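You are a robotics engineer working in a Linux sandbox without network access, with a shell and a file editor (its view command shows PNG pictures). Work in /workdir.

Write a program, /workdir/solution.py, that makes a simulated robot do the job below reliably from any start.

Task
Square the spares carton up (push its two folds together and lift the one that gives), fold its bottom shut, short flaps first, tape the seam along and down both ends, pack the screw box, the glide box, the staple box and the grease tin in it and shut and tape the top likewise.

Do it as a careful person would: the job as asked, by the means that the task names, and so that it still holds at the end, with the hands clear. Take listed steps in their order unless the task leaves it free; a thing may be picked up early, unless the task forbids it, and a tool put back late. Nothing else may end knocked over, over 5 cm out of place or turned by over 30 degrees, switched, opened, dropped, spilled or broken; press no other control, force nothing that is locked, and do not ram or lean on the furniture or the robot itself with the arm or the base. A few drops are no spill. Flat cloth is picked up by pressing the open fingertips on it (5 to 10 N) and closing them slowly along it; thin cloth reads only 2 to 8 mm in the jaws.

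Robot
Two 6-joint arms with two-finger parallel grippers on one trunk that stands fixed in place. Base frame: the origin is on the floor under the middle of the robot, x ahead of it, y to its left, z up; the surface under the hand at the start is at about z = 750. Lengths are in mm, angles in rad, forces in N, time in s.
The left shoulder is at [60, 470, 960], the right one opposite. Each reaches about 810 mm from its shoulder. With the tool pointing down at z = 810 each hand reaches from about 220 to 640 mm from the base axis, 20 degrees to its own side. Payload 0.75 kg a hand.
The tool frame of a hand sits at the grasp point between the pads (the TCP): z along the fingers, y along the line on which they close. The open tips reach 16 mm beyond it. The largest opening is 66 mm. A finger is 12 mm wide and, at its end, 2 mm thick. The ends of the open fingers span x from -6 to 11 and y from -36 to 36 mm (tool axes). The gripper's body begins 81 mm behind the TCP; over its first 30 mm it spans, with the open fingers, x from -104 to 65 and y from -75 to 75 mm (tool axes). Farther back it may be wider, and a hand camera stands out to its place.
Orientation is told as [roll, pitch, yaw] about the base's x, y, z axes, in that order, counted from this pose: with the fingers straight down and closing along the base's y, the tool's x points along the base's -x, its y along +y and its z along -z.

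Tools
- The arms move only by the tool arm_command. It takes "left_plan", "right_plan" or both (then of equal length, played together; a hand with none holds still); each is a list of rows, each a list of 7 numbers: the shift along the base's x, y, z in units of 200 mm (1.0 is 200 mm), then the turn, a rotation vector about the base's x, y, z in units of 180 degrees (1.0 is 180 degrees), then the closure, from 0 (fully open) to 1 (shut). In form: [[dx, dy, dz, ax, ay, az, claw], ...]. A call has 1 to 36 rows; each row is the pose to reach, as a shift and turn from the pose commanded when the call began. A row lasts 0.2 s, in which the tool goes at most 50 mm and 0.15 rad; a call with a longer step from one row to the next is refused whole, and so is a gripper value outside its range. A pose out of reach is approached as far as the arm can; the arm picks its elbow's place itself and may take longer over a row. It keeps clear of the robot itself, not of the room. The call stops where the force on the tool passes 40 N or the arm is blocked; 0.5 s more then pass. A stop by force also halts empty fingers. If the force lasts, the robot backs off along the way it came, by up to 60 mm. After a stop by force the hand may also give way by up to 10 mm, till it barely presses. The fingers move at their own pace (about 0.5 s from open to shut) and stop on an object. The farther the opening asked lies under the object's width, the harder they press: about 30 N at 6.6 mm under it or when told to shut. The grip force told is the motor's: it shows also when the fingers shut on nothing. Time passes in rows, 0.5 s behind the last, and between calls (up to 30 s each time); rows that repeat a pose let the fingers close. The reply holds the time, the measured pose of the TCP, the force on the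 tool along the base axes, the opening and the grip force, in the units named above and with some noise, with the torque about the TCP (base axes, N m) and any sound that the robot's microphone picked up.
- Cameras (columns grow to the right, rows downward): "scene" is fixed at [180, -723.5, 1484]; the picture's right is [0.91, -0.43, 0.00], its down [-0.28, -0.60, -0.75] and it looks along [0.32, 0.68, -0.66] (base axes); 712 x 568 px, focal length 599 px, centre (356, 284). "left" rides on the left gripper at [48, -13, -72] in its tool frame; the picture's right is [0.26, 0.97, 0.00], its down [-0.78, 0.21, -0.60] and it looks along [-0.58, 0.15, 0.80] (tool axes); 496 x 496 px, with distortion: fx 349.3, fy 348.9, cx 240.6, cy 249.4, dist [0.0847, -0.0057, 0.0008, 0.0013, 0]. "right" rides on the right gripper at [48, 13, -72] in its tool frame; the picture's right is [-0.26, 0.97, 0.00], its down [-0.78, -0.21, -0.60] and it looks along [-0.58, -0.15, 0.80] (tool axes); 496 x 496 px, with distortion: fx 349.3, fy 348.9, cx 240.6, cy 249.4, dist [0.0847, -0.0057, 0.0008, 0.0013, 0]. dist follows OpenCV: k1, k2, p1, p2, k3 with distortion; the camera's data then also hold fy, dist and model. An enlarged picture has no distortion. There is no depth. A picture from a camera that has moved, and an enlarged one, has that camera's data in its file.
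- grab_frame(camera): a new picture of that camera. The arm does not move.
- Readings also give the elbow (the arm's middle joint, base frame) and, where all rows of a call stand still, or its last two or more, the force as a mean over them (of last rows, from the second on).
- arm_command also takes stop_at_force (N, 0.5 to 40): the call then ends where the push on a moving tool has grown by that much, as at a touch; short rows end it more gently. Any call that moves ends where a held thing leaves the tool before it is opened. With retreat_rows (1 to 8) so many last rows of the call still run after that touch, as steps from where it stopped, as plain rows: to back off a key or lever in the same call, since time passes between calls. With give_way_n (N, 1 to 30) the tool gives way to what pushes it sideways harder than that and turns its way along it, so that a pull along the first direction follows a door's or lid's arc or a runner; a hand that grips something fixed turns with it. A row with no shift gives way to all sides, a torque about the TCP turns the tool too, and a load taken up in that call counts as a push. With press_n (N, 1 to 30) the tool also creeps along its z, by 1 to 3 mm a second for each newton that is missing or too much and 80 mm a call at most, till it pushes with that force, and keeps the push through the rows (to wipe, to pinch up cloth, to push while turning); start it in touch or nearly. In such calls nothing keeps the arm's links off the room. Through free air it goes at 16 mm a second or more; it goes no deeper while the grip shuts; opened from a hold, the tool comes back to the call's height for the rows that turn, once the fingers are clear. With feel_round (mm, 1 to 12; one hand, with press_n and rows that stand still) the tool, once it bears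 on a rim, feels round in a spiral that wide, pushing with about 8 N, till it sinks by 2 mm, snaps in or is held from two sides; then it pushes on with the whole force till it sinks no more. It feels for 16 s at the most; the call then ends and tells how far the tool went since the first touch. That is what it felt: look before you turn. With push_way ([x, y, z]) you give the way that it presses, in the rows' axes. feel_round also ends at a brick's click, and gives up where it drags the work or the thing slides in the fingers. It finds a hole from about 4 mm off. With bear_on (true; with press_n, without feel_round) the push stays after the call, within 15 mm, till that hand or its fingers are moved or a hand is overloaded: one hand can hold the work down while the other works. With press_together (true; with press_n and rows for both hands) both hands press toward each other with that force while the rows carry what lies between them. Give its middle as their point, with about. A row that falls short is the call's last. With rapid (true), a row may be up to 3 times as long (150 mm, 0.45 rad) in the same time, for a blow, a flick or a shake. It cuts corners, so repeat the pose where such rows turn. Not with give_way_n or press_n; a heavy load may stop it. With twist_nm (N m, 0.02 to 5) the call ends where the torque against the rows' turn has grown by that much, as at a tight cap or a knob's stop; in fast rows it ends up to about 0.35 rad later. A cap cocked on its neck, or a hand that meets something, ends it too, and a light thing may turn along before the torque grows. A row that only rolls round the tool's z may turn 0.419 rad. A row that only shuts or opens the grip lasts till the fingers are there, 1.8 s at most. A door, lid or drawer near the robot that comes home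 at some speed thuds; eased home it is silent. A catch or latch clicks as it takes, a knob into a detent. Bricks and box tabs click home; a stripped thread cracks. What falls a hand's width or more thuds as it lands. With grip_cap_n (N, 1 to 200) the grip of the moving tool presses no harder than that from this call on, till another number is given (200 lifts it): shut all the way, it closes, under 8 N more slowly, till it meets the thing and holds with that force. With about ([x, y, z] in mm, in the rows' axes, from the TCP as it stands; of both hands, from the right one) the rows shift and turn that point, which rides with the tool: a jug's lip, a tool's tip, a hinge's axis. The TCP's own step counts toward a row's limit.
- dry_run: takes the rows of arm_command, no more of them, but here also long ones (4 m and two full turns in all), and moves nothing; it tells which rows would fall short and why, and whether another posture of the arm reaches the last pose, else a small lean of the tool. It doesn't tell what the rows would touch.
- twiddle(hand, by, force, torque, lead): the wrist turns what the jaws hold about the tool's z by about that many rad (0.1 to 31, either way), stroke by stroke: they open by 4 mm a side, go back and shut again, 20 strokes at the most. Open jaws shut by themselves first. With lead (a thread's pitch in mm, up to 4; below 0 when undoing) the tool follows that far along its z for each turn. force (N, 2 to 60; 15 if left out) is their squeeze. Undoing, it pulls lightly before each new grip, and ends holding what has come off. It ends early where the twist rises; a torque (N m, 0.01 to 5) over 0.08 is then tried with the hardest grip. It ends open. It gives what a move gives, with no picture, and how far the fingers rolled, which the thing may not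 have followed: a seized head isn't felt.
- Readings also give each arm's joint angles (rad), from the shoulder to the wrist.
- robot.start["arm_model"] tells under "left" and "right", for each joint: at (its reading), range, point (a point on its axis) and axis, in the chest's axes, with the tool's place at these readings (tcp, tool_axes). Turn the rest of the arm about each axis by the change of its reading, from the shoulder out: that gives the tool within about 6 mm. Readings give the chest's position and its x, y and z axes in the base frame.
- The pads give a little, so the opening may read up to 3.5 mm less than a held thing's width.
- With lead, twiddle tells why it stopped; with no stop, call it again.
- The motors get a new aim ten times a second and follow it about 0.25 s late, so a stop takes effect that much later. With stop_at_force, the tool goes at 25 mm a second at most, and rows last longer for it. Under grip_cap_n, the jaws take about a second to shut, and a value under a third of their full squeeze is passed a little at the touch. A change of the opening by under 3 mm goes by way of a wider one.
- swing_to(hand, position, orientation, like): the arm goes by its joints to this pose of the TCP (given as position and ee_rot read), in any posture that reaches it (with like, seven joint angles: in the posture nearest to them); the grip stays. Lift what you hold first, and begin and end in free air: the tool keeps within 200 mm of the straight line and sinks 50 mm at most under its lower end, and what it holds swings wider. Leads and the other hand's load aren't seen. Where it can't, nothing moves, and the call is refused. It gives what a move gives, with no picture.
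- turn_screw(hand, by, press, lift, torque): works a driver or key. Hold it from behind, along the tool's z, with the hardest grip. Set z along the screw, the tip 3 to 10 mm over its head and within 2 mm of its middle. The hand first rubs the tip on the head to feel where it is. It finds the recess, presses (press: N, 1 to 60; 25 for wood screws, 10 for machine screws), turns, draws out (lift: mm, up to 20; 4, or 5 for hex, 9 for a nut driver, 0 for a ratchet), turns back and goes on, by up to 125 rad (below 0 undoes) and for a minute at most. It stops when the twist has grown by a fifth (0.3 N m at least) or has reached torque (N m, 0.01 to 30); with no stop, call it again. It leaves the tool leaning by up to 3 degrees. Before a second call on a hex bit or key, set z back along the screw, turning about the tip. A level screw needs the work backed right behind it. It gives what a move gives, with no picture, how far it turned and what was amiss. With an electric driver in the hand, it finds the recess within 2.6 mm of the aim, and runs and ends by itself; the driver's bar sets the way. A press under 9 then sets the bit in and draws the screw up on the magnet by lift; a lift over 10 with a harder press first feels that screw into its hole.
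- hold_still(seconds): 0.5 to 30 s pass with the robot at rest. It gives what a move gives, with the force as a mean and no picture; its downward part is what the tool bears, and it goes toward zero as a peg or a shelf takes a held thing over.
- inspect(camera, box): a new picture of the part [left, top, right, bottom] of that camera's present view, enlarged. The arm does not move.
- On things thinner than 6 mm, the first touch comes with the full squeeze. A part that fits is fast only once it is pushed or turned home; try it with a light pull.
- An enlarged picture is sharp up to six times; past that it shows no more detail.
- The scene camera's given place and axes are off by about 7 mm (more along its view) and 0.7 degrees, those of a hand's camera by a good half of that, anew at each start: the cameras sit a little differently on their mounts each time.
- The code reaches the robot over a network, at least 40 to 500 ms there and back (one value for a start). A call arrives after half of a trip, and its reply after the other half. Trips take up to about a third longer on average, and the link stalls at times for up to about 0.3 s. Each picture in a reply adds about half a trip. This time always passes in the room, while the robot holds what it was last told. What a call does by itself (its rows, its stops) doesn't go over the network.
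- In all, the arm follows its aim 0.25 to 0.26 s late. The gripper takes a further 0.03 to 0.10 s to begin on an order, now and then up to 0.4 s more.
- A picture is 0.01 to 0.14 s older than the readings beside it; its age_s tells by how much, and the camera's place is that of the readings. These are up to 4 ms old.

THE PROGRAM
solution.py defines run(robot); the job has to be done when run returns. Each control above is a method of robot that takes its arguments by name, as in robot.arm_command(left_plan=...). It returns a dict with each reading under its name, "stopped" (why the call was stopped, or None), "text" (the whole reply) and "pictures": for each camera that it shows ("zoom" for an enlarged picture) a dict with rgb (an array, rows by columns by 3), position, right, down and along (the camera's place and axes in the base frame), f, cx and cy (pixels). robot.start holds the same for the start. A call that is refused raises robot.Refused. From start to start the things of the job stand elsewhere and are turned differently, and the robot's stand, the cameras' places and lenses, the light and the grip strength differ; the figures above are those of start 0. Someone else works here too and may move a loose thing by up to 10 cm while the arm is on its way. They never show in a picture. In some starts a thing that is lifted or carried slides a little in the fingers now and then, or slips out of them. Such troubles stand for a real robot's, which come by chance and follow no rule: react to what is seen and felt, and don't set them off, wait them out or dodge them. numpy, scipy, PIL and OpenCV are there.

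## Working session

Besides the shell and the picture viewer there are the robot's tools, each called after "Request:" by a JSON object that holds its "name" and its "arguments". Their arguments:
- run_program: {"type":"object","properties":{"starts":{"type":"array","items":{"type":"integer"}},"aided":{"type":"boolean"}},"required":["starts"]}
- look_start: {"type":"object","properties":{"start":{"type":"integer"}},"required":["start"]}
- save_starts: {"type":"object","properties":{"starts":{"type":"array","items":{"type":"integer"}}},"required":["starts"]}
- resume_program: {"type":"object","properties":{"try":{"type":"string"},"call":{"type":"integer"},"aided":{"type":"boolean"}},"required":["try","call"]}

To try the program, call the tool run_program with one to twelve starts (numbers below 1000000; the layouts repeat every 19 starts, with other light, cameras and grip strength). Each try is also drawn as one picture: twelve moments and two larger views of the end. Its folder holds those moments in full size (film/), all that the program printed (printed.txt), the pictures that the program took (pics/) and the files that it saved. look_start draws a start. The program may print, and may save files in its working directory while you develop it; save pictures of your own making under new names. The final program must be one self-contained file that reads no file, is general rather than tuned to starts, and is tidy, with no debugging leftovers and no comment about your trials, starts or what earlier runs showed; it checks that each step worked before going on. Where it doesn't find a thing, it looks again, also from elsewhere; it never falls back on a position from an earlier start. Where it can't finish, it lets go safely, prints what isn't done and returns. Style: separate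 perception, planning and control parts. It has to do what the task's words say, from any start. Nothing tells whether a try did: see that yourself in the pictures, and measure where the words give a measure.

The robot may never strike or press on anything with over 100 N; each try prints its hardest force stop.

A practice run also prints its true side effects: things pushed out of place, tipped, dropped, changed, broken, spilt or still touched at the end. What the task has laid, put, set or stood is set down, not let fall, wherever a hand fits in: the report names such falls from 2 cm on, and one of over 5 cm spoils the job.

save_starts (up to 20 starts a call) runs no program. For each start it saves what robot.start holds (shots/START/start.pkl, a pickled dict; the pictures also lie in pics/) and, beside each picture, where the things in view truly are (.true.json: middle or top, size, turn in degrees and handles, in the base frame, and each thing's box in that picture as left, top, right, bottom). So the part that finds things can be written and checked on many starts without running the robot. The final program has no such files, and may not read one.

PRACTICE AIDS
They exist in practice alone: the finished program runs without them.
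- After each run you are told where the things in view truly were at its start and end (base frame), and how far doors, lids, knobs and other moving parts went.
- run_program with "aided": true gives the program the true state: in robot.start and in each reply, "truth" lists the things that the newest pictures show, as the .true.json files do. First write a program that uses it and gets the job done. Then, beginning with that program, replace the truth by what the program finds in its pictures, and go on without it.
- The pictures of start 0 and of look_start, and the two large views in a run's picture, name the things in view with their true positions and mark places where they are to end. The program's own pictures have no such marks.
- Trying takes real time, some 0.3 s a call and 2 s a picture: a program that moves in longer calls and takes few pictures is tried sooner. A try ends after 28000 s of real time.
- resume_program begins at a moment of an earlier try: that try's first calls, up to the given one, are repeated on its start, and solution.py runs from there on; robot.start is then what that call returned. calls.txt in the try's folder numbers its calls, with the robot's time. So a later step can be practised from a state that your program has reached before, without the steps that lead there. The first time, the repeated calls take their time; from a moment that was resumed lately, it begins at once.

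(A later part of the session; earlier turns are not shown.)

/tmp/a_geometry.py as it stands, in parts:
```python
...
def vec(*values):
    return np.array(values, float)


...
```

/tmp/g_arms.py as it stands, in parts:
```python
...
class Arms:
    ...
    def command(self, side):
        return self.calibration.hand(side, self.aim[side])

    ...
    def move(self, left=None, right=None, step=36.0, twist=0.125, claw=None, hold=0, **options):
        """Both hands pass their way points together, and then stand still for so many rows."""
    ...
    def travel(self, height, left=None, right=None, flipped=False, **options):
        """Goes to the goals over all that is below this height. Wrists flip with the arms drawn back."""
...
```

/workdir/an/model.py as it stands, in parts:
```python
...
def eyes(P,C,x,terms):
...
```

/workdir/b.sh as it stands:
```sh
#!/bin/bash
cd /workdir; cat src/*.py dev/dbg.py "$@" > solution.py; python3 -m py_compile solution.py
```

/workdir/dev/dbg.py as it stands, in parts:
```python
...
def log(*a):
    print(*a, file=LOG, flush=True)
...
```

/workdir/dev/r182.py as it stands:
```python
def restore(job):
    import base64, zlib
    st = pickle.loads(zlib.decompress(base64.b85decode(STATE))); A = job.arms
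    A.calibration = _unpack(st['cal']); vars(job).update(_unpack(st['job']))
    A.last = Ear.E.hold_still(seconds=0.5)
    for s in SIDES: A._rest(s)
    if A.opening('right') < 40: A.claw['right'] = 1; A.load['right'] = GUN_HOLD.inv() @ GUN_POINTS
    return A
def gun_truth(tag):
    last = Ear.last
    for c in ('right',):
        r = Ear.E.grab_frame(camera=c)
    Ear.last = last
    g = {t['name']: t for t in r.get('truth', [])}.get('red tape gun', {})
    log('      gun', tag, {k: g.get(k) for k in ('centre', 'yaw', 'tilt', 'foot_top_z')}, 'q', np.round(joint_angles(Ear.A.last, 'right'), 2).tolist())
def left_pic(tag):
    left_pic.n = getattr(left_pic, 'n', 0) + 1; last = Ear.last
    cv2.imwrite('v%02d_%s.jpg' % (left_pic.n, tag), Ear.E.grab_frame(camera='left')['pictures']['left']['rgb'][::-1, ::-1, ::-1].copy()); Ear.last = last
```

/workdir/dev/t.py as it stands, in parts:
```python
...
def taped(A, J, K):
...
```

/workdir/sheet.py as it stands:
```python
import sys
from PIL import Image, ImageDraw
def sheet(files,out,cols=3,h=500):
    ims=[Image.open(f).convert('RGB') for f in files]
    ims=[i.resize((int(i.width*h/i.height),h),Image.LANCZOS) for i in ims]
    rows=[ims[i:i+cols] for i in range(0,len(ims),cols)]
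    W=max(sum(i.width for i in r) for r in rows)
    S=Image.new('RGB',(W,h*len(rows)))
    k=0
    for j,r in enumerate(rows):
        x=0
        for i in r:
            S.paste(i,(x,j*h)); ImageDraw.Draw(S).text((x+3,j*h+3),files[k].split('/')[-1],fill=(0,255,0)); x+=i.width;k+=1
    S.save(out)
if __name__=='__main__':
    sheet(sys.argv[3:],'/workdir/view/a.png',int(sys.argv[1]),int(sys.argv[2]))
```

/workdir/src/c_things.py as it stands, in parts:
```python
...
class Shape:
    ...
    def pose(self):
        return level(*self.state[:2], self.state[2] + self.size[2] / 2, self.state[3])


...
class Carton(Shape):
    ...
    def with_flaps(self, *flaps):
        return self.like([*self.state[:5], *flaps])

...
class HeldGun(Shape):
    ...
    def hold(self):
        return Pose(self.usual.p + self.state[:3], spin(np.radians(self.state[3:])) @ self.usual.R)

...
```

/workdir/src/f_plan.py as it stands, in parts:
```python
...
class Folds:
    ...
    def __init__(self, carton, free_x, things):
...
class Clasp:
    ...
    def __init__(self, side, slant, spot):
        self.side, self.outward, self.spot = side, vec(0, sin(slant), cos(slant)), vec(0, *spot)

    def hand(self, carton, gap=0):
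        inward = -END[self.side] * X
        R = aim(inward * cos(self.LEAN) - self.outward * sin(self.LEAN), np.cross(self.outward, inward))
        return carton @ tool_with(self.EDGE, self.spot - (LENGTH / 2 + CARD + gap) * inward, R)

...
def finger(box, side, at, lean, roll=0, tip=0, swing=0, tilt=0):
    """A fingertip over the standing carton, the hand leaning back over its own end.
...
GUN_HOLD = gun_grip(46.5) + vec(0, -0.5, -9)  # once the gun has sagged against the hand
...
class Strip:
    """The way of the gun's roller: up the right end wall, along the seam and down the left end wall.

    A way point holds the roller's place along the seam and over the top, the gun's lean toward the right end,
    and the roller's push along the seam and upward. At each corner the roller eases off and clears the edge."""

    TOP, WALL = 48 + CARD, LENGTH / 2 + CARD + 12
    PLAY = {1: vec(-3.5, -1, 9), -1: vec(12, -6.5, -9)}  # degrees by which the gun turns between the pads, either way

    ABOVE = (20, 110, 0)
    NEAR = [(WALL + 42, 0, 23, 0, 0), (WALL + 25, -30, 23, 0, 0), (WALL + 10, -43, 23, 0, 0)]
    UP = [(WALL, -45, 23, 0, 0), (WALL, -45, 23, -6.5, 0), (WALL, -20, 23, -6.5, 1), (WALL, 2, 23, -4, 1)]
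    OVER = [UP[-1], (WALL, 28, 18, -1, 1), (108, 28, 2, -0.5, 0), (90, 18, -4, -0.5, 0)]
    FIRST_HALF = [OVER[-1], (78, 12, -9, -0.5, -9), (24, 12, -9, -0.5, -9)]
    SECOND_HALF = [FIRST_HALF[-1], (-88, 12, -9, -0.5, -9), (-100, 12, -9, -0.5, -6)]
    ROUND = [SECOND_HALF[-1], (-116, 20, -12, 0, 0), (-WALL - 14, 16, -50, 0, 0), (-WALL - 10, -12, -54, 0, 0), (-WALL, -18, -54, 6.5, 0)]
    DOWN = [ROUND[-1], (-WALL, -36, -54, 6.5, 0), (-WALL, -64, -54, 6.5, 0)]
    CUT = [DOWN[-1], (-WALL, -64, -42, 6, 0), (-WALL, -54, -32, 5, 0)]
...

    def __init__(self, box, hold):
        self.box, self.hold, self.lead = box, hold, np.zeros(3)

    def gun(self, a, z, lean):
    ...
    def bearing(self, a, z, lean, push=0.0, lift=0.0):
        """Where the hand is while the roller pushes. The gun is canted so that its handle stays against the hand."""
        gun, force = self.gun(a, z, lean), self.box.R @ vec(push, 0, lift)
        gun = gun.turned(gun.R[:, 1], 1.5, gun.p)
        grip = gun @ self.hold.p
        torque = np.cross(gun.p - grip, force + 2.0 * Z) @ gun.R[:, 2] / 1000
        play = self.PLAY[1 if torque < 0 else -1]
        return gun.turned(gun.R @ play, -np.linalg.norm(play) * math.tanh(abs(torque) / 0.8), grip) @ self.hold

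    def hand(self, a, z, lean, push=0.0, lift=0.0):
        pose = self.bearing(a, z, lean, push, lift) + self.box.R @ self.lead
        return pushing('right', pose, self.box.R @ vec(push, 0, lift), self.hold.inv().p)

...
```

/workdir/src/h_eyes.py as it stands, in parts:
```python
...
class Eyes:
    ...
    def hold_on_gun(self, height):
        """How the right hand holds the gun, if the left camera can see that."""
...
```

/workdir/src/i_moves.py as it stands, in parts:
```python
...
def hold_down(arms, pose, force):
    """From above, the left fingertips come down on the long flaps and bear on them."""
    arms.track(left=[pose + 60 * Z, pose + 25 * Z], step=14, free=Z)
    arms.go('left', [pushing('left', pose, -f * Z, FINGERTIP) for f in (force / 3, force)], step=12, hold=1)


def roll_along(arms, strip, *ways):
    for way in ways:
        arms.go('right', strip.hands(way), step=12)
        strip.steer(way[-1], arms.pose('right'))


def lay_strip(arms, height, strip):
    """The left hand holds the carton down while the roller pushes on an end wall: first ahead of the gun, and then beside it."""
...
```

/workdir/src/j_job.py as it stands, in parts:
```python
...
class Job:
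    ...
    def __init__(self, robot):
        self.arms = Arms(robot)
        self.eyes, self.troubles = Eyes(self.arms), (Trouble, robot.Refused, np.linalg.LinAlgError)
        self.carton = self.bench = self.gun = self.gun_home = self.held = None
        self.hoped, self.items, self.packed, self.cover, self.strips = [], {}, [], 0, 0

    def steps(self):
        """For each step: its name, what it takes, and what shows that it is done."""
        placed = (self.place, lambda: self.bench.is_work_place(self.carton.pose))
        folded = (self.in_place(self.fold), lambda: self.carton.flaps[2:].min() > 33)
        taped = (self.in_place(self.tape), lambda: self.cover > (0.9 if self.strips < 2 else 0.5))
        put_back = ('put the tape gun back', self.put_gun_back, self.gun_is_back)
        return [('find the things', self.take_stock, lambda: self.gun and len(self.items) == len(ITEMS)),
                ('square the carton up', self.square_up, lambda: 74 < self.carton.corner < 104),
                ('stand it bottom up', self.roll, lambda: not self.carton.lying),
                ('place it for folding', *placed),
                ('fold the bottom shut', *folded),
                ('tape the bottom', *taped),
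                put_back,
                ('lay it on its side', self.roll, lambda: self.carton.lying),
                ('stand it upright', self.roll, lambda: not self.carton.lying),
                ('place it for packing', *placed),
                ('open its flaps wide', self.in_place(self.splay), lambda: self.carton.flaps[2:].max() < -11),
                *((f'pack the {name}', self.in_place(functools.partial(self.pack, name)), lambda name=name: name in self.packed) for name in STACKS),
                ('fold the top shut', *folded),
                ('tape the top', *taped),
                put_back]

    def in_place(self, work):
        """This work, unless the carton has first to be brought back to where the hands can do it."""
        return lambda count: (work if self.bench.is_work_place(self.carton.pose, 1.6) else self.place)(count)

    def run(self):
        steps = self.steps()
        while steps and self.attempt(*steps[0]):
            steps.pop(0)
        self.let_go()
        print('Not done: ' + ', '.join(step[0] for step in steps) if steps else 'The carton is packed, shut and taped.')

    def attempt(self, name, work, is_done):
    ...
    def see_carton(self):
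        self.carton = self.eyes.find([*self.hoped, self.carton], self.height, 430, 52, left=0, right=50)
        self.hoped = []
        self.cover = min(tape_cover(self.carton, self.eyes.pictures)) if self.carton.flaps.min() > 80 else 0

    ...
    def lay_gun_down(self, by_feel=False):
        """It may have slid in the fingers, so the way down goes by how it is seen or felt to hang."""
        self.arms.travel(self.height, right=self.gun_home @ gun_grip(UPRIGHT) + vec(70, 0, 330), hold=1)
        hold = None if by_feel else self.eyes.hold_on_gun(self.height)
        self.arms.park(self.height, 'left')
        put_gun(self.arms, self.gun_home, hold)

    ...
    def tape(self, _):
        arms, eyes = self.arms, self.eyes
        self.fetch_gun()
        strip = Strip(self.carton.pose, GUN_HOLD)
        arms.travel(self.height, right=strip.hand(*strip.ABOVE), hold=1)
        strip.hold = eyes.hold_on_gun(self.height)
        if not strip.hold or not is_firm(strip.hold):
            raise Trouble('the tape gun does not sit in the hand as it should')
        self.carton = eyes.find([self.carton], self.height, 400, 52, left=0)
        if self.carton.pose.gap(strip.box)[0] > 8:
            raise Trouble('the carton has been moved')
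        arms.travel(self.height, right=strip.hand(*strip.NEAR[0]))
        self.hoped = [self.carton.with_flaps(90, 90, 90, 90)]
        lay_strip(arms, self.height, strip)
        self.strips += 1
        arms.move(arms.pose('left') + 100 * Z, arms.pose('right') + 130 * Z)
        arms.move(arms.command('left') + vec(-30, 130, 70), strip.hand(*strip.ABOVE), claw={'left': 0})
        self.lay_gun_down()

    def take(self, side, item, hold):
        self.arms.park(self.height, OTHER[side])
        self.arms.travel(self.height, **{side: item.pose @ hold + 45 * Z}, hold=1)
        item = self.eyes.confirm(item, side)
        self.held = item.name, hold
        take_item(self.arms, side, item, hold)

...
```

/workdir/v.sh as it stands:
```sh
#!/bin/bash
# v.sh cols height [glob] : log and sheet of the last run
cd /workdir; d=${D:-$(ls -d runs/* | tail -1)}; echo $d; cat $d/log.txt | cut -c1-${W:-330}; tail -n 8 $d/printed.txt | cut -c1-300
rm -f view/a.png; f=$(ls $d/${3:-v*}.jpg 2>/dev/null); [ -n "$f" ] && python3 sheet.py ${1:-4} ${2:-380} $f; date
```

View /workdir/view/a.png

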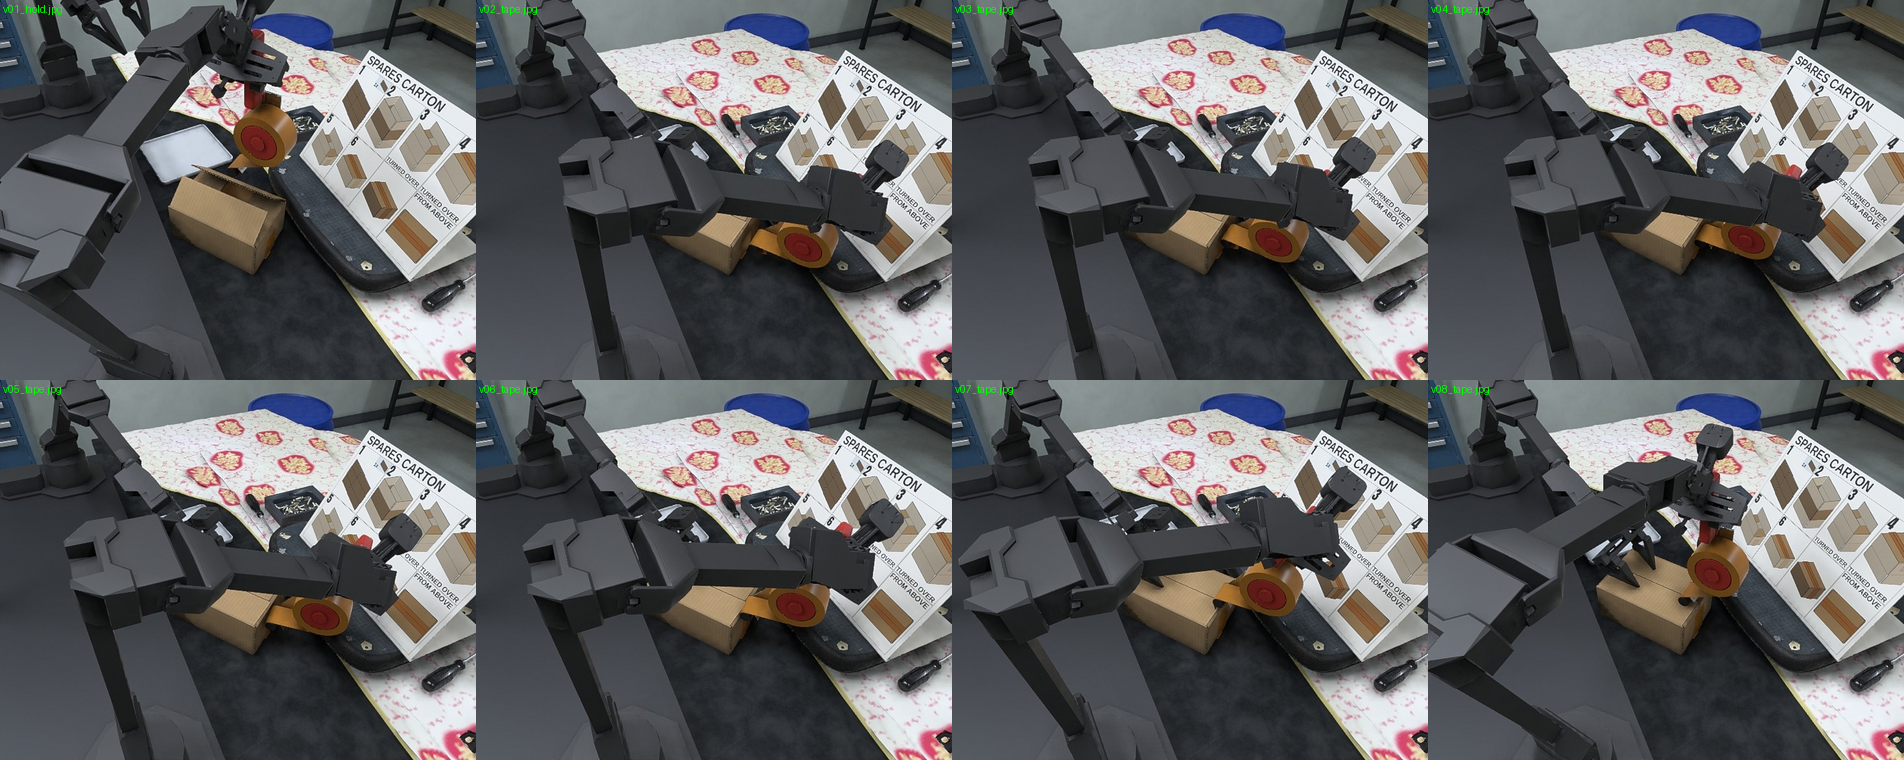

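```bash
cd /workdir; ls *.md *.txt 2>/dev/null; for f in $(grep -l " want " runs/*/log.txt | tail -9); do echo "## $f"; awk '/ want |~ /{print}' $f | awk '/ want 1[0-9][0-9],| want [89][0-9],|~/' | sed 's/  */ /g' | cut -c1-120 | head -18; done
```

```text
## runs/064_start3/log.txt
 want 126,-56,24,-6,0 read 99,1,-42 TRUE 124,-4,-63 lean 23 yaw -2.5 tilt 0.8 F -1,-7,-6 M [-0.1, 0.2, 1.4] slip -2,-1,9
 ~ 254.4 heard: rip
 want 126,2,24,-4,1 read 97,5,20 TRUE 121,-3,2 lean 24 yaw -1.1 tilt 0.1 F 5,2,-8 M [-0.1, 0.3, 0.5] slip -4,-1,9 left -
 ~ 260.1 heard: rip, rip
 want 94,18,-4,-1,0 read 74,-2,15 TRUE 84,5,11 lean -2 yaw -3.4 tilt -3.0 F 3,11,3 M [-0.0, -0.3, -0.2] slip 1,2,2 left 
 ~ 262.2 heard: rip
 want 80,12,-9,-2,-9 read 56,-2,15 TRUE 63,2,11 lean -5 yaw -4.0 tilt -3.0 F 2,5,9 M [-0.1, 0.2, -0.1] slip 1,1,2 left -
 ~ 264.9 heard: rip
 ~ 278.8 heard: rip, rip
 ~ 305.8 heard: snap
## runs/065_start3/log.txt
 want 150,-54,24,0,0 aside 6 read 146,-7,-60 TRUE 145,-6,-57 lean 27 yaw -2.1 tilt 0.9 F 11,11,-3 M [-0.1, -0.2, 0.1] sl
 want 136,-54,24,0,0 aside 7 read 130,0,-59 TRUE 131,3,-59 lean 26 yaw -3.2 tilt 0.8 F 11,11,-3 M [-0.1, -0.2, -0.0] sli
 want 126,-54,24,-6,0 aside 5 read 100,9,-42 TRUE 125,4,-61 lean 23 yaw 0.2 tilt -1.0 F 6,-1,-1 M [0.1, 0.3, 1.6] slip -
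 ~ 255.3 heard: rip
 want 126,2,24,-4,1 aside 1 read 97,11,19 TRUE 124,4,-2 lean 23 yaw 0.2 tilt -1.0 F 5,3,-9 M [-0.0, 0.4, 0.6] slip -3,-1
 want 90,18,-4,0,0 aside 2 read 78,0,15 TRUE 85,7,11 lean -3 yaw -2.9 tilt -3.0 F 3,11,4 M [-0.0, -0.3, -0.2] slip 2,2,2
 ~ 262.1 heard: rip
 ~ 264.9 heard: rip
 ~ 278.9 heard: rip, rip
 ~ 280.5 heard: rip
 ~ 290.6 heard: rip
 ~ 293.3 heard: rip
 ~ 302.6 heard: snap
## runs/068_start3/log.txt
 want 150,-50,24,0,0 lead -6,1,-4 read 152,1,-40 TRUE 154,-15,-40 lean 25 yaw 0.3 tilt 1.9 F 9,4,4 M [-0.0, -0.3, -0.1] 
 want 136,-50,24,0,0 lead -3,5,4 read 123,-5,-56 TRUE 127,-21,-56 lean 25 yaw 1.3 tilt 4.1 F 10,9,-7 M [-0.3, -0.2, -0.0
 ~ 782.2 heard: rip
 want 126,-50,24,-6,0 lead -3,3,6 read 100,8,-34 TRUE 126,-12,-52 lean 23 yaw 3.0 tilt 2.2 F 0,-6,-4 M [-0.0, 0.3, 1.6] 
 want 126,2,24,-4,1 lead -3,0,0 read 89,10,28 TRUE 115,-19,9 lean 25 yaw 6.3 tilt 2.2 F 3,2,-10 M [0.1, 0.3, 0.3] slip -
 want 90,18,-4,0,0 lead 2,0,-1 read 78,1,20 TRUE 83,3,11 lean -3 yaw 2.7 tilt -3.0 F 3,8,4 M [-0.0, -0.4, -0.3] slip -3,
 ~ 808.9 heard: snap
 ~ 824.7 heard: rip
 ~ 826.8 heard: snap
## runs/069_start3/log.txt
 want 150,-30,23,0,0 lead 0,6,5 read 143,-7,-32 TRUE 146,-7,-35 lean 24 yaw -0.9 tilt 0.1 F 9,11,-5 M [-0.2, -0.2, -0.0]
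 want 136,-43,23,0,0 lead -1,8,7 read 129,-2,-41 TRUE 130,0,-42 lean 25 yaw -1.0 tilt -0.1 F 9,10,-6 M [-0.2, -0.2, 0.0]
 ~ 755.4 heard: rip
 want 126,-45,23,-6,0 lead -1,6,6 read 98,9,-26 TRUE 126,5,-47 lean 21 yaw 1.9 tilt -2.0 F 7,2,0 M [-0.1, 0.1, 1.4] slip
 ~ 758.3 heard: rip, rip
 want 126,2,23,-4,1 lead -1,0,-2 read 89,14,30 TRUE 94,18,18 lean 28 yaw -2.6 tilt -3.0 F 4,2,-8 M [0.1, 0.3, 0.2] slip 
 ~ 763.0 heard: rip
 want 90,18,-4,0,0 lead 4,3,0 read 78,-4,16 TRUE 85,3,11 lean -3 yaw -1.1 tilt -3.0 F 1,10,2 M [0.0, -0.3, -0.2] slip 0,
 ~ 768.0 heard: rip
 ~ 782.2 heard: rip, rip
 ~ 783.9 heard: rip
 ~ 794.1 heard: rip
 ~ 796.0 heard: rip
 ~ 798.1 heard: snap, rip
 ~ 800.2 heard: snap
## runs/076_start13/log.txt
 want 143,1,-25 read 146,-8,-37 TRUE 146,-9,-37 lean 26 yaw 0.3 tilt 0.0 slip -1,0,0 box 2,2,1 -0.2 L 8,-3,20
 want 128,1,-38 read 127,1,-41 TRUE 128,0,-42 lean 26 yaw 0.3 tilt -0.1 slip -1,0,0 box 3,2,1 -0.4 L 8,-3,19
 ~ 547.2 heard: rip
 want 101,6,-27 read 100,6,-29 TRUE 126,-7,-49 lean 23 yaw 5.6 tilt -0.9 slip -7,-3,9 box 3,2,1 -0.4 L 6,-2,19
 ~ 550.2 heard: rip, rip
 want 103,5,18 read 77,16,31 TRUE 94,9,15 lean 27 yaw 3.1 tilt -2.0 slip -6,-1,6 box 3,2,0 -0.4 L 5,-2,18
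 want 84,1,19 read 77,-6,13 TRUE 83,-12,11 lean -2 yaw 1.5 tilt 0.9 slip -2,-1,1 box 3,2,0 -0.4 L 5,-2,18
 ~ 556.8 heard: rip
 ~ 559.6 heard: rip
 ~ 574.2 heard: snap
 want 143,2,-25 read 144,-7,-37 TRUE 144,-8,-36 lean 26 yaw -0.9 tilt -0.1 slip -1,0,-1 box 2,2,1 0.2 L 9,-4,20
 want 128,2,-38 read 129,0,-41 TRUE 128,-2,-40 lean 26 yaw 0.3 tilt -0.9 slip -2,0,-1 box 2,2,1 0.2 L 6,-4,21
 ~ 705.0 heard: rip
 want 101,6,-27 read 105,6,-28 TRUE 125,3,-46 lean 23 yaw -0.7 tilt -1.2 slip -2,0,7 box 2,2,1 0.2 L 5,-3,20
 ~ 708.5 heard: rip
 want 103,5,18 read 80,15,33 TRUE 95,7,18 lean 28 yaw 1.4 tilt -0.9 slip -4,-1,6 box 2,3,1 -0.1 L 4,-2,19
 want 84,1,19 read 76,-2,14 TRUE 79,-7,10 lean -2 yaw 0.7 tilt 0.1 slip -1,-1,1 box 2,3,1 -0.1 L 2,-3,20
 ~ 714.8 heard: rip
## runs/078_start0/log.txt
 want 143,2,-25 read 145,-7,-38 TRUE 142,-7,-34 lean 27 y2 t-2 slip -4,1,-2 box 0,0,2 -0.8 L 10,-5,19
 want 128,2,-38 read 130,-1,-41 TRUE 126,1,-37 lean 27 y1 t-2 slip -3,1,-2 box 0,0,2 -0.8 L 9,-4,19
 ~ 338.2 heard: rip
 want 101,6,-27 read 107,7,-27 TRUE 127,1,-42 lean 24 y2 t-2 slip -5,0,7 box 0,0,2 -0.8 L 8,-5,20
 ~ 341.1 heard: rip, rip
 want 103,5,19 read 76,18,33 TRUE 89,11,23 lean 30 y4 t-3 slip -6,0,4 box 1,0,2 -0.6 L 7,-5,19
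 want 84,1,19 read 77,-5,11 TRUE 79,-8,11 lean -2 y4 t-1 slip -4,1,1 box 1,0,2 -0.6 L 8,-4,20
 ~ 347.2 heard: rip
 ~ 349.9 heard: rip
 ~ 359.3 heard: rip, rip
 ~ 375.4 heard: rip
 ~ 377.4 heard: rip
 ~ 379.4 heard: rip
 ~ 381.5 heard: snap
## runs/078_start13/log.txt
 want 144,1,-25 read 145,-7,-38 TRUE 146,-6,-39 lean 25 y-0 t-0 slip -1,0,0 box 4,1,2 -0.2 L 11,-5,20
 want 129,1,-38 read 129,-1,-41 TRUE 129,-2,-42 lean 25 y-0 t-0 slip -1,0,0 box 4,1,2 -0.2 L 10,-4,20
 ~ 535.0 heard: rip
 want 102,6,-28 read 102,9,-26 TRUE 126,-6,-45 lean 22 y5 t-1 slip -7,-3,9 box 3,2,2 -0.2 L 7,-3,19
 ~ 539.1 heard: rip
 want 104,5,18 read 93,13,28 TRUE 93,7,15 lean 27 y3 t-2 slip -6,-2,5 box 3,2,2 -0.2 L 7,-3,18
 want 85,1,19 read 77,-4,15 TRUE 83,-12,10 lean -3 y3 t1 slip -3,-1,2 box 3,2,2 -0.2 L 7,-3,19
 ~ 547.2 heard: rip
 ~ 550.8 heard: rip
 ~ 562.4 heard: rip, rip
 ~ 565.0 heard: rip
 ~ 579.7 heard: rip
 ~ 588.8 heard: snap
## runs/078_start9/log.txt
 want 143,1,-25 read 146,-6,-33 TRUE 149,-7,-37 lean 24 y-1 t0 slip 0,0,1 box -3,-2,1 0.1 L 1,1,16
 want 128,1,-38 read 130,0,-41 TRUE 132,-3,-46 lean 24 y1 t-1 slip -3,0,1 box -3,-2,1 0.1 L 0,0,17
 ~ 373.8 heard: rip
 want 101,6,-27 read 101,7,-26 TRUE 124,4,-48 lean 22 y-0 t-1 slip -2,0,9 box -3,-3,1 -0.1 L 1,1,18
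 ~ 376.5 heard: rip
 want 103,5,18 read 91,14,30 TRUE 93,10,17 lean 28 y-1 t-1 slip -2,-1,4 box -3,-3,1 -0.1 L 2,-1,16
 ~ 380.5 heard: rip
 want 85,1,19 read 77,0,20 TRUE 82,-7,11 lean -3 y-1 t-0 slip 0,-2,1 box -3,-3,1 -0.1 L 2,0,17
 ~ 384.9 heard: rip
 ~ 394.9 heard: rip, rip
 ~ 396.4 heard: rip
 ~ 410.1 heard: rip
 ~ 413.9 heard: rip
 ~ 416.0 heard: snap
## runs/124_start201/log.txt
 want 143,2,-25 read 144,-6,-31 TRUE 144,-9,-34 lean 26 y0 t-1 slip -1,0,-1 box 0,-3,1 -0.3 L -3,2,19
 want 128,2,-38 read 130,4,-33 TRUE 130,0,-35 lean 26 y0 t-2 slip -2,0,-1 box 0,-3,1 -0.3 L -3,1,18
 ~ 1149.7 heard: rip
 want 101,6,-26 read 101,12,-22 TRUE 125,3,-38 lean 24 y2 t-3 slip -5,-1,7 box 0,-3,1 -0.3 L -4,1,20
 want 100,6,-1 read 95,5,-5 TRUE 126,-14,-26 lean 22 y8 t-2 slip -10,-4,9 box 0,-3,1 -0.3 L -4,2,20
 want 103,6,19 read 92,8,23 TRUE 121,-15,3 lean 23 y8 t-2 slip -11,-4,9 box 0,-3,1 -0.3 L -1,0,19
 want 110,3,37 read 102,0,35 TRUE 111,-7,29 lean 22 y1 t-2 slip -4,0,2 box 0,-3,1 -0.3 L -3,0,19
 ~ 1164.6 heard: snap, rip
 want 84,8,19 read 83,5,12 TRUE 83,-2,10 lean -1 y2 t-0 slip -3,0,0 box 0,-3,1 -0.3 L -2,1,20
```

```bash
cd /workdir
cat > /tmp/w.py <<'E'
TLOG = 1
SNAP = True
exec(open('/tmp/par.py').read()) if False else None
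def main(job):
    A = restore(job)
    strip = Strip(job.carton.pose, GUN_HOLD)
    A.travel(job.height, right=strip.hand(*strip.ABOVE), hold=1)
    strip.hold = job.eyes.hold_on_gun(job.height)
    A.travel(job.height, right=strip.hand(*strip.NEAR[0]))
    ahead = finger(strip.box, 'left', (25, 0, strip.TOP), 44)
    A.travel(job.height, left=ahead + 85 * Z, claw={'left': 0})
    hold_down(A, ahead, 16)
    vary(strip)
    roll_along(A, strip, strip.NEAR[:2], strip.NEAR[1:], strip.UP[:2], strip.UP[1:3], strip.UP[2:], strip.OVER)
E
sed -i '/par.py/d' /tmp/w.py
cat > /tmp/par.py <<'E'
def vary(S):
    S.PLAY = {1: vec(-8, -3, 9), -1: S.PLAY[-1]}
E
./b.sh dev/spy.py dev/st201.py dev/r182.py /tmp/w.py /tmp/par.py
```

```text
(no output)
```

Request:
{"name": "resume_program", "arguments": {"try": "123_start201", "call": 533, "aided": true}}

```text
start 201: the program ran to its end; ended at 1154 s after 28 calls; force stops 0; side effects: carton back top is still touched; carton front top is still touched; tape gun is still touched; picture: runs/125_start201/film.png
truly, at the start (base frame, mm): spares carton middle [370.0, -106.0, 752.0], turned -92.0 degrees; screw box middle [384.0, 136.0, 771.0], turned 96.0 degrees; spares carton inside top [328.0, -105.0, 828.0], turned -92.0 degrees; glide box middle [270.0, 216.0, 781.0], turned 96.0 degrees; staple box middle [372.0, 227.0, 768.0], turned 96.0 degrees; grease tin middle [280.0, 125.0, 774.0], turned 96.0 degrees; picking tray middle [327.0, 176.0, 757.0], turned 96.0 degrees; spares carton left bottom flap middle [289.0, -69.0, 758.0], turned to 0.0 degrees (shut 90.0, open 0.0); spares carton front bottom flap middle [284.0, -104.0, 752.0], turned to 0.0 degrees (shut 90.0, open 0.0); spares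 carton left wall middle [371.0, -71.0, 758.0], turned to 2.0 degrees (shut 90.0, open 0.0); screw middle [536.0, -26.0, 821.0], turned -90.0 degrees; spares carton back bottom flap middle [280.0, -253.0, 761.0], turned to 0.0 degrees (shut 90.0, open 0.0); spares carton left top flap middle [454.0, -73.0, 758.0], turned to 0.0 degrees (shut 90.0, open 0.0); spares carton front top flap middle [457.0, -109.0, 752.0], turned to 0.0 degrees (shut 90.0, open 0.0); spares carton back wall middle [366.0, -256.0, 761.0], turned to 178.0 degrees (shut 90.0, open 0.0); cross-head screwdriver middle [566.0, 150.0, 764.0], turned -95.0 degrees
truly, at the end (base frame, mm): spares carton left top flap middle [286.0, -89.0, 844.0], turned to 90.0 degrees (shut 90.0, open 0.0); spares carton back top flap middle [297.0, -174.0, 848.0], turned to 90.3 degrees (shut 90.0, open 0.0); spares carton front top flap middle [357.0, -125.0, 848.0], turned to 90.3 degrees (shut 90.0, open 0.0); red tape gun middle [398.0, -255.0, 1004.0], turned -45.0 degrees; spares carton back wall middle [266.0, -196.0, 800.0], turned to 92.3 degrees (shut 90.0, open 0.0); spares carton right top flap middle [369.0, -211.0, 844.0], turned to 90.0 degrees (shut 90.0, open 0.0); spares carton back bottom flap middle [297.0, -174.0, 752.0], turned to 90.0 degrees (shut 90.0, open 0.0); spares carton right wall middle [392.0, -241.0, 800.0], turned to 87.7 degrees (shut 90.0, open 0.0); screw middle [536.0, -26.0, 821.0], turned -90.0 degrees; carton leaflet middle [670.0, -260.0, 963.0], turned -90.0 degrees; picking tray middle [327.0, 176.0, 757.0], turned 96.0 degrees; screw middle [640.0, 119.0, 769.0], turned -159.0 degrees; chair seat middle [728.0, -218.0, 790.0], turned -90.0 degrees; screw middle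 [642.0, 125.0, 766.0], turned -45.0 degrees; cross-head screwdriver middle [566.0, 150.0, 764.0], turned -95.0 degrees; screw middle [656.0, 124.0, 766.0], turned -141.0 degrees
truly, parts that move: spares carton left bottom flap turns from 90 (shut) to 0 (open) degrees: 0 at the start, 0 to 0 on the way, 0 at the end; spares carton front bottom flap turns from 90 (shut) to 0 (open) degrees: 0 at the start, 0 to 90 on the way, 90 at the end; spares carton left wall turns from 90 (shut) to 0 (open) degrees: 2 at the start, 2 to 87.7 on the way, 87.7 at the end; spares carton back bottom flap turns from 90 (shut) to 0 (open) degrees: 0 at the start, 0 to 90 on the way, 90 at the end; spares carton left top flap turns from 90 (shut) to 0 (open) degrees: 0 at the start, 0 to 90 on the way, 90 at the end; spares carton front top flap turns from 90 (shut) to 0 (open) degrees: 0 at the start, 0 to 90.3 on the way, 90.3 at the end; spares carton back wall turns from 90 (shut) to 0 (open) degrees: 178 at the start, 92.3 to 178 on the way, 92.3 at the end; spares carton back top flap turns from 90 (shut) to 0 (open) degrees: 49.1 at the start, 49.1 to 90.3 on the way, 90.3 at the end
```

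```bash
cd /workdir; W=150 ./v.sh 4 380; cat src/*.py > solution.py
```

```text
runs/125_start201
    hold [-6.5, 4.4, 5.5, -2.2, -2.9, -0.7] m=0.54 d=0.7 first m=0.54 n=1 o=21.7 t=1124 c=10
      true [-5.0, 2.5, 1.1] [-1.4, -3.6, 0.2]
     want 143,5,-25 read 146,-3,-32 TRUE 147,-6,-35 lean 26 y-1 t-1 slip -1,0,-1 box 0,-3,1 -0.3 L -2,0,16
     want 128,5,-38 read 128,5,-34 TRUE 129,3,-34 lean 26 y-1 t-2 slip -1,1,-1 box 0,-3,1 -0.3 L -1,1,16
      ~ 1143.4 heard: rip
     want 101,17,-26 read 102,20,-22 TRUE 125,6,-40 lean 23 y0 t-3 slip -7,-2,8 box 0,-3,1 -0.3 L -2,1,18
      ~ 1145.5 heard: rip
     want 101,17,-1 read 95,17,-4 TRUE 125,-4,-25 lean 22 y3 t-2 slip -9,-3,9 box 0,-3,1 -0.3 L -2,1,19
      ~ 1147.6 heard: rip
     want 103,15,20 read 91,19,25 TRUE 120,-4,3 lean 23 y4 t-2 slip -11,-4,9 box 0,-3,1 -0.3 L -1,-1,18
     want 84,10,19 read 77,4,12 TRUE 80,-4,10 lean -1 y1 t-0 slip -2,-1,0 box 0,-3,1 -0.3 L 0,-1,18
END t=1153 c=28
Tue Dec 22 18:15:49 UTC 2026
```

```bash
cd /workdir; for f in runs/076_start13 runs/078_start0 runs/078_start13 runs/078_start9; do echo "## $f"; grep -E "^    hold|^      true|want 10[0-2]," $f/log.txt | sed 's/  */ /g' | cut -c1-110; done; grep -l " want " runs/*/log.txt | tr '\n' ' '; ls runs/102_start134/pics | wc -l; ls runs/111_start167/pics | wc -l; timeout 200 ./py an/final.py 102_start134 111_start167
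```

```text
## runs/076_start13
 hold [-200.5, 33.2, -10.4] [-1.4, -1.8, 0.2] t=526 c=233
 want 101,6,-27 read 100,6,-29 TRUE 126,-7,-49 lean 23 yaw 5.6 tilt -0.9 slip -7,-3,9 box 3,2,1 -0.4 L 6,-2,19
 hold [-201.0, 33.3, -11.3] [3.6, -0.6, -0.7] t=683 c=311
 want 101,6,-27 read 105,6,-28 TRUE 125,3,-46 lean 23 yaw -0.7 tilt -1.2 slip -2,0,7 box 2,2,1 0.2 L 5,-3,20
 hold [-199.3, 33.3, -15.4] [4.3, 2.1, -1.6] t=840 c=389
 want 101,6,-27 read 103,5,-28 TRUE 126,0,-48 lean 22 yaw 0.8 tilt -0.9 slip -3,-1,8 box 3,1,1 0.2 L -6,2,21
## runs/078_start0
 hold [-201.9, 33.9, -11.0] [-1.1, 0.1, -1.2] t=319 c=154
 want 101,6,-27 read 107,7,-27 TRUE 127,1,-42 lean 24 y2 t-2 slip -5,0,7 box 0,0,2 -0.8 L 8,-5,20
## runs/078_start13
 hold [-201.2, 33.4, -8.9] [-2.0, -2.2, -0.6] t=387 c=179
 hold [-196.3, 32.9, -9.4] [-0.6, -2.0, 0.7] t=512 c=236
 want 102,6,-28 read 102,9,-26 TRUE 126,-6,-45 lean 22 y5 t-1 slip -7,-3,9 box 3,2,2 -0.2 L 7,-3,19
## runs/078_start9
 hold [-198.9, 32.0, -11.3] [-0.2, -1.5, 2.3] t=355 c=176
 want 101,6,-27 read 101,7,-26 TRUE 124,4,-48 lean 22 y-0 t-1 slip -2,0,9 box -3,-3,1 -0.1 L 1,1,18
runs/042_start16/log.txt runs/043_start16/log.txt runs/060_start3/log.txt runs/061_start3/log.txt runs/063_start3/log.txt runs/064_start3/log.txt runs/065_start3/log.txt runs/068_start3/log.txt runs/069_start3/log.txt runs/076_start13/log.txt runs/078_start0/log.txt runs/078_start13/log.txt runs/078_start9/log.txt runs/124_start201/log.txt runs/125_start201/log.txt 210
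202
102_start134 ['[1. 1. 1.]', '[1.   0.06 1.  ]', '[1. 1. 1.]']
111_start167 ['[0.98 1.   0.  ]', '[1. 1. 1.]', '[1. 1. 1.]']
```

View /workdir/view/a.png

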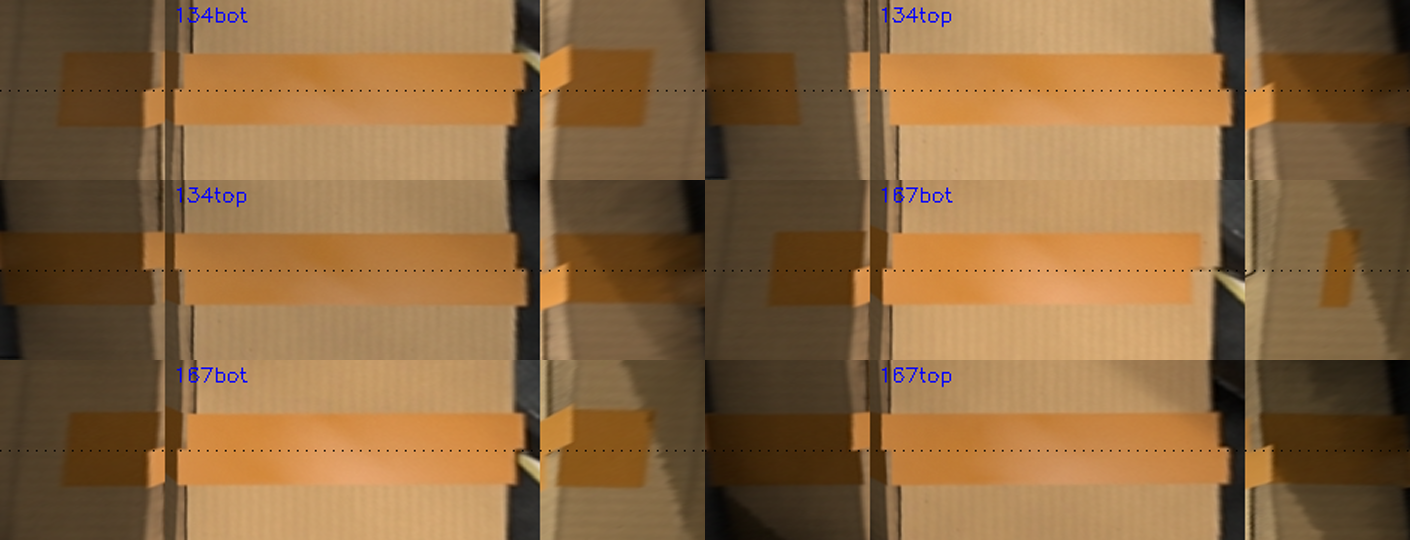

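```bash
cd /workdir; python3 - <<'E'
def sub(p, *pairs):
    s=open(p).read()
    for a,b in pairs:
        assert s.count(a)==1,(a,s.count(a)); s=s.replace(a,b)
    open(p,'w').write(s)
sub('src/f_plan.py',
("either way\n", "either way\n    MORE_PLAY = vec(-4.5, -2, 0)  # at the right end wall, where the handle sits shallow between the pads\n"),
('''    def __init__(self, box, hold):
        self.box, self.hold, self.lead = box, hold, np.zeros(3)
''','''    def __init__(self, box, hold, earlier):
        """After earlier strips that fell short, it allows for a looser or a firmer hold."""
        self.box, self.hold, self.lead, self.looser = box, hold, np.zeros(3), (0, 0.7, -0.7)[earlier % 3]
'''),
("        play = self.PLAY[1 if torque < 0 else -1]\n",
 "        loose = np.clip((self.hold.p[2] - GUN_HOLD.p[2] - 1.5) / 4, 0, 1) + self.looser\n"
 "        play = self.PLAY[1] + loose * self.MORE_PLAY if torque < 0 else self.PLAY[-1]\n"))
sub('src/j_job.py',
("        self.hoped, self.items, self.packed, self.cover, self.strips = [], {}, [], 0, 0\n",
 "        self.hoped, self.items, self.packed, self.flaws, self.cover, self.strips = [], {}, [], [], 0, 0\n"),
("        taped = (self.in_place(self.tape), lambda: self.cover > (0.9 if self.strips < 2 else 0.5))\n", ""),
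("('tape the bottom', *taped)", "('tape the bottom', self.in_place(self.tape), lambda: self.is_taped('bottom'))"),
("('tape the top', *taped)", "('tape the top', self.in_place(self.tape), lambda: self.is_taped('top'))"),
("        print('Not done: ' + ', '.join(step[0] for step in steps) if steps else 'The carton is packed, shut and taped.')\n",
 "        undone = self.flaws + [step[0] for step in steps]\n"
 "        print('Not done: ' + ', '.join(undone) if undone else 'The carton is packed, shut and taped.')\n"),
("Strip(self.carton.pose, GUN_HOLD)", "Strip(self.carton.pose, GUN_HOLD, self.strips)"),
("    def take(self, side, item, hold):\n",
 '''    def is_taped(self, face):
        """A small gap that three strips have left doesn't hold up the job, but is told at its end."""
        if 0.5 < self.cover < 0.9 and self.strips >= 3:
            self.flaws.append(f'tape the {face} without a gap')
            return True
        return self.cover >= 0.9

    def take(self, side, item, hold):
'''))
E
diff <(cat old/src_123/*.py) <(cat src/*.py)
cat > /tmp/w.py <<'E'
TLOG = 1
SNAP = True
def main(job):
    A = restore(job)
    strip = Strip(job.carton.pose, GUN_HOLD, EARLIER)
    A.travel(job.height, right=strip.hand(*strip.ABOVE), hold=1)
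    strip.hold = job.eyes.hold_on_gun(job.height)
    A.travel(job.height, right=strip.hand(*strip.NEAR[0]))
    job.hoped = [job.carton.with_flaps(90, 90, 90, 90)]
    lay_strip(A, job.height, strip)
    A.move(A.pose('left') + 100 * Z, A.pose('right') + 130 * Z)
    A.move(A.command('left') + vec(-30, 130, 70), strip.hand(*strip.ABOVE), claw={'left': 0})
    job.lay_gun_down(); job.see_carton(); log('taped', job.is_taped('top'), job.flaws)
    for i, p in enumerate(job.eyes.pictures): cv2.imwrite('e%d.jpg' % i, p.rgb[::-1, ::-1, ::-1].copy())
E
echo "EARLIER = 0" > /tmp/par.py
./b.sh dev/spy.py dev/st201.py dev/r182.py /tmp/w.py /tmp/par.py
```

```text
1052a1053
>     MORE_PLAY = vec(-4.5, -2, 0)  # at the right end wall, where the handle sits shallow between the pads
1065,1066c1066,1068
<     def __init__(self, box, hold):
<         self.box, self.hold, self.lead = box, hold, np.zeros(3)
---
>     def __init__(self, box, hold, earlier):
>         """After earlier strips that fell short, it allows for a looser or a firmer hold."""
>         self.box, self.hold, self.lead, self.looser = box, hold, np.zeros(3), (0, 0.7, -0.7)[earlier % 3]
1080c1082,1083
<         play = self.PLAY[1 if torque < 0 else -1]
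---
>         loose = np.clip((self.hold.p[2] - GUN_HOLD.p[2] - 1.5) / 4, 0, 1) + self.looser
>         play = self.PLAY[1] + loose * self.MORE_PLAY if torque < 0 else self.PLAY[-1]
1636c1639
<         self.hoped, self.items, self.packed, self.cover, self.strips = [], {}, [], 0, 0
---
>         self.hoped, self.items, self.packed, self.flaws, self.cover, self.strips = [], {}, [], [], 0, 0
1642d1644
<         taped = (self.in_place(self.tape), lambda: self.cover > (0.9 if self.strips < 2 else 0.5))
1649c1651
<                 ('tape the bottom', *taped),
---
>                 ('tape the bottom', self.in_place(self.tape), lambda: self.is_taped('bottom')),
1657c1659
<                 ('tape the top', *taped),
---
>                 ('tape the top', self.in_place(self.tape), lambda: self.is_taped('top')),
1669c1671,1672
<         print('Not done: ' + ', '.join(step[0] for step in steps) if steps else 'The carton is packed, shut and taped.')
---
>         undone = self.flaws + [step[0] for step in steps]
>         print('Not done: ' + ', '.join(undone) if undone else 'The carton is packed, shut and taped.')
1834c1837
<         strip = Strip(self.carton.pose, GUN_HOLD)
---
>         strip = Strip(self.carton.pose, GUN_HOLD, self.strips)
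1848a1852,1858
> 
>     def is_taped(self, face):
>         """A small gap that three strips have left doesn't hold up the job, but is told at its end."""
>         if 0.5 < self.cover < 0.9 and self.strips >= 3:
>             self.flaws.append(f'tape the {face} without a gap')
>             return True
>         return self.cover >= 0.9
```

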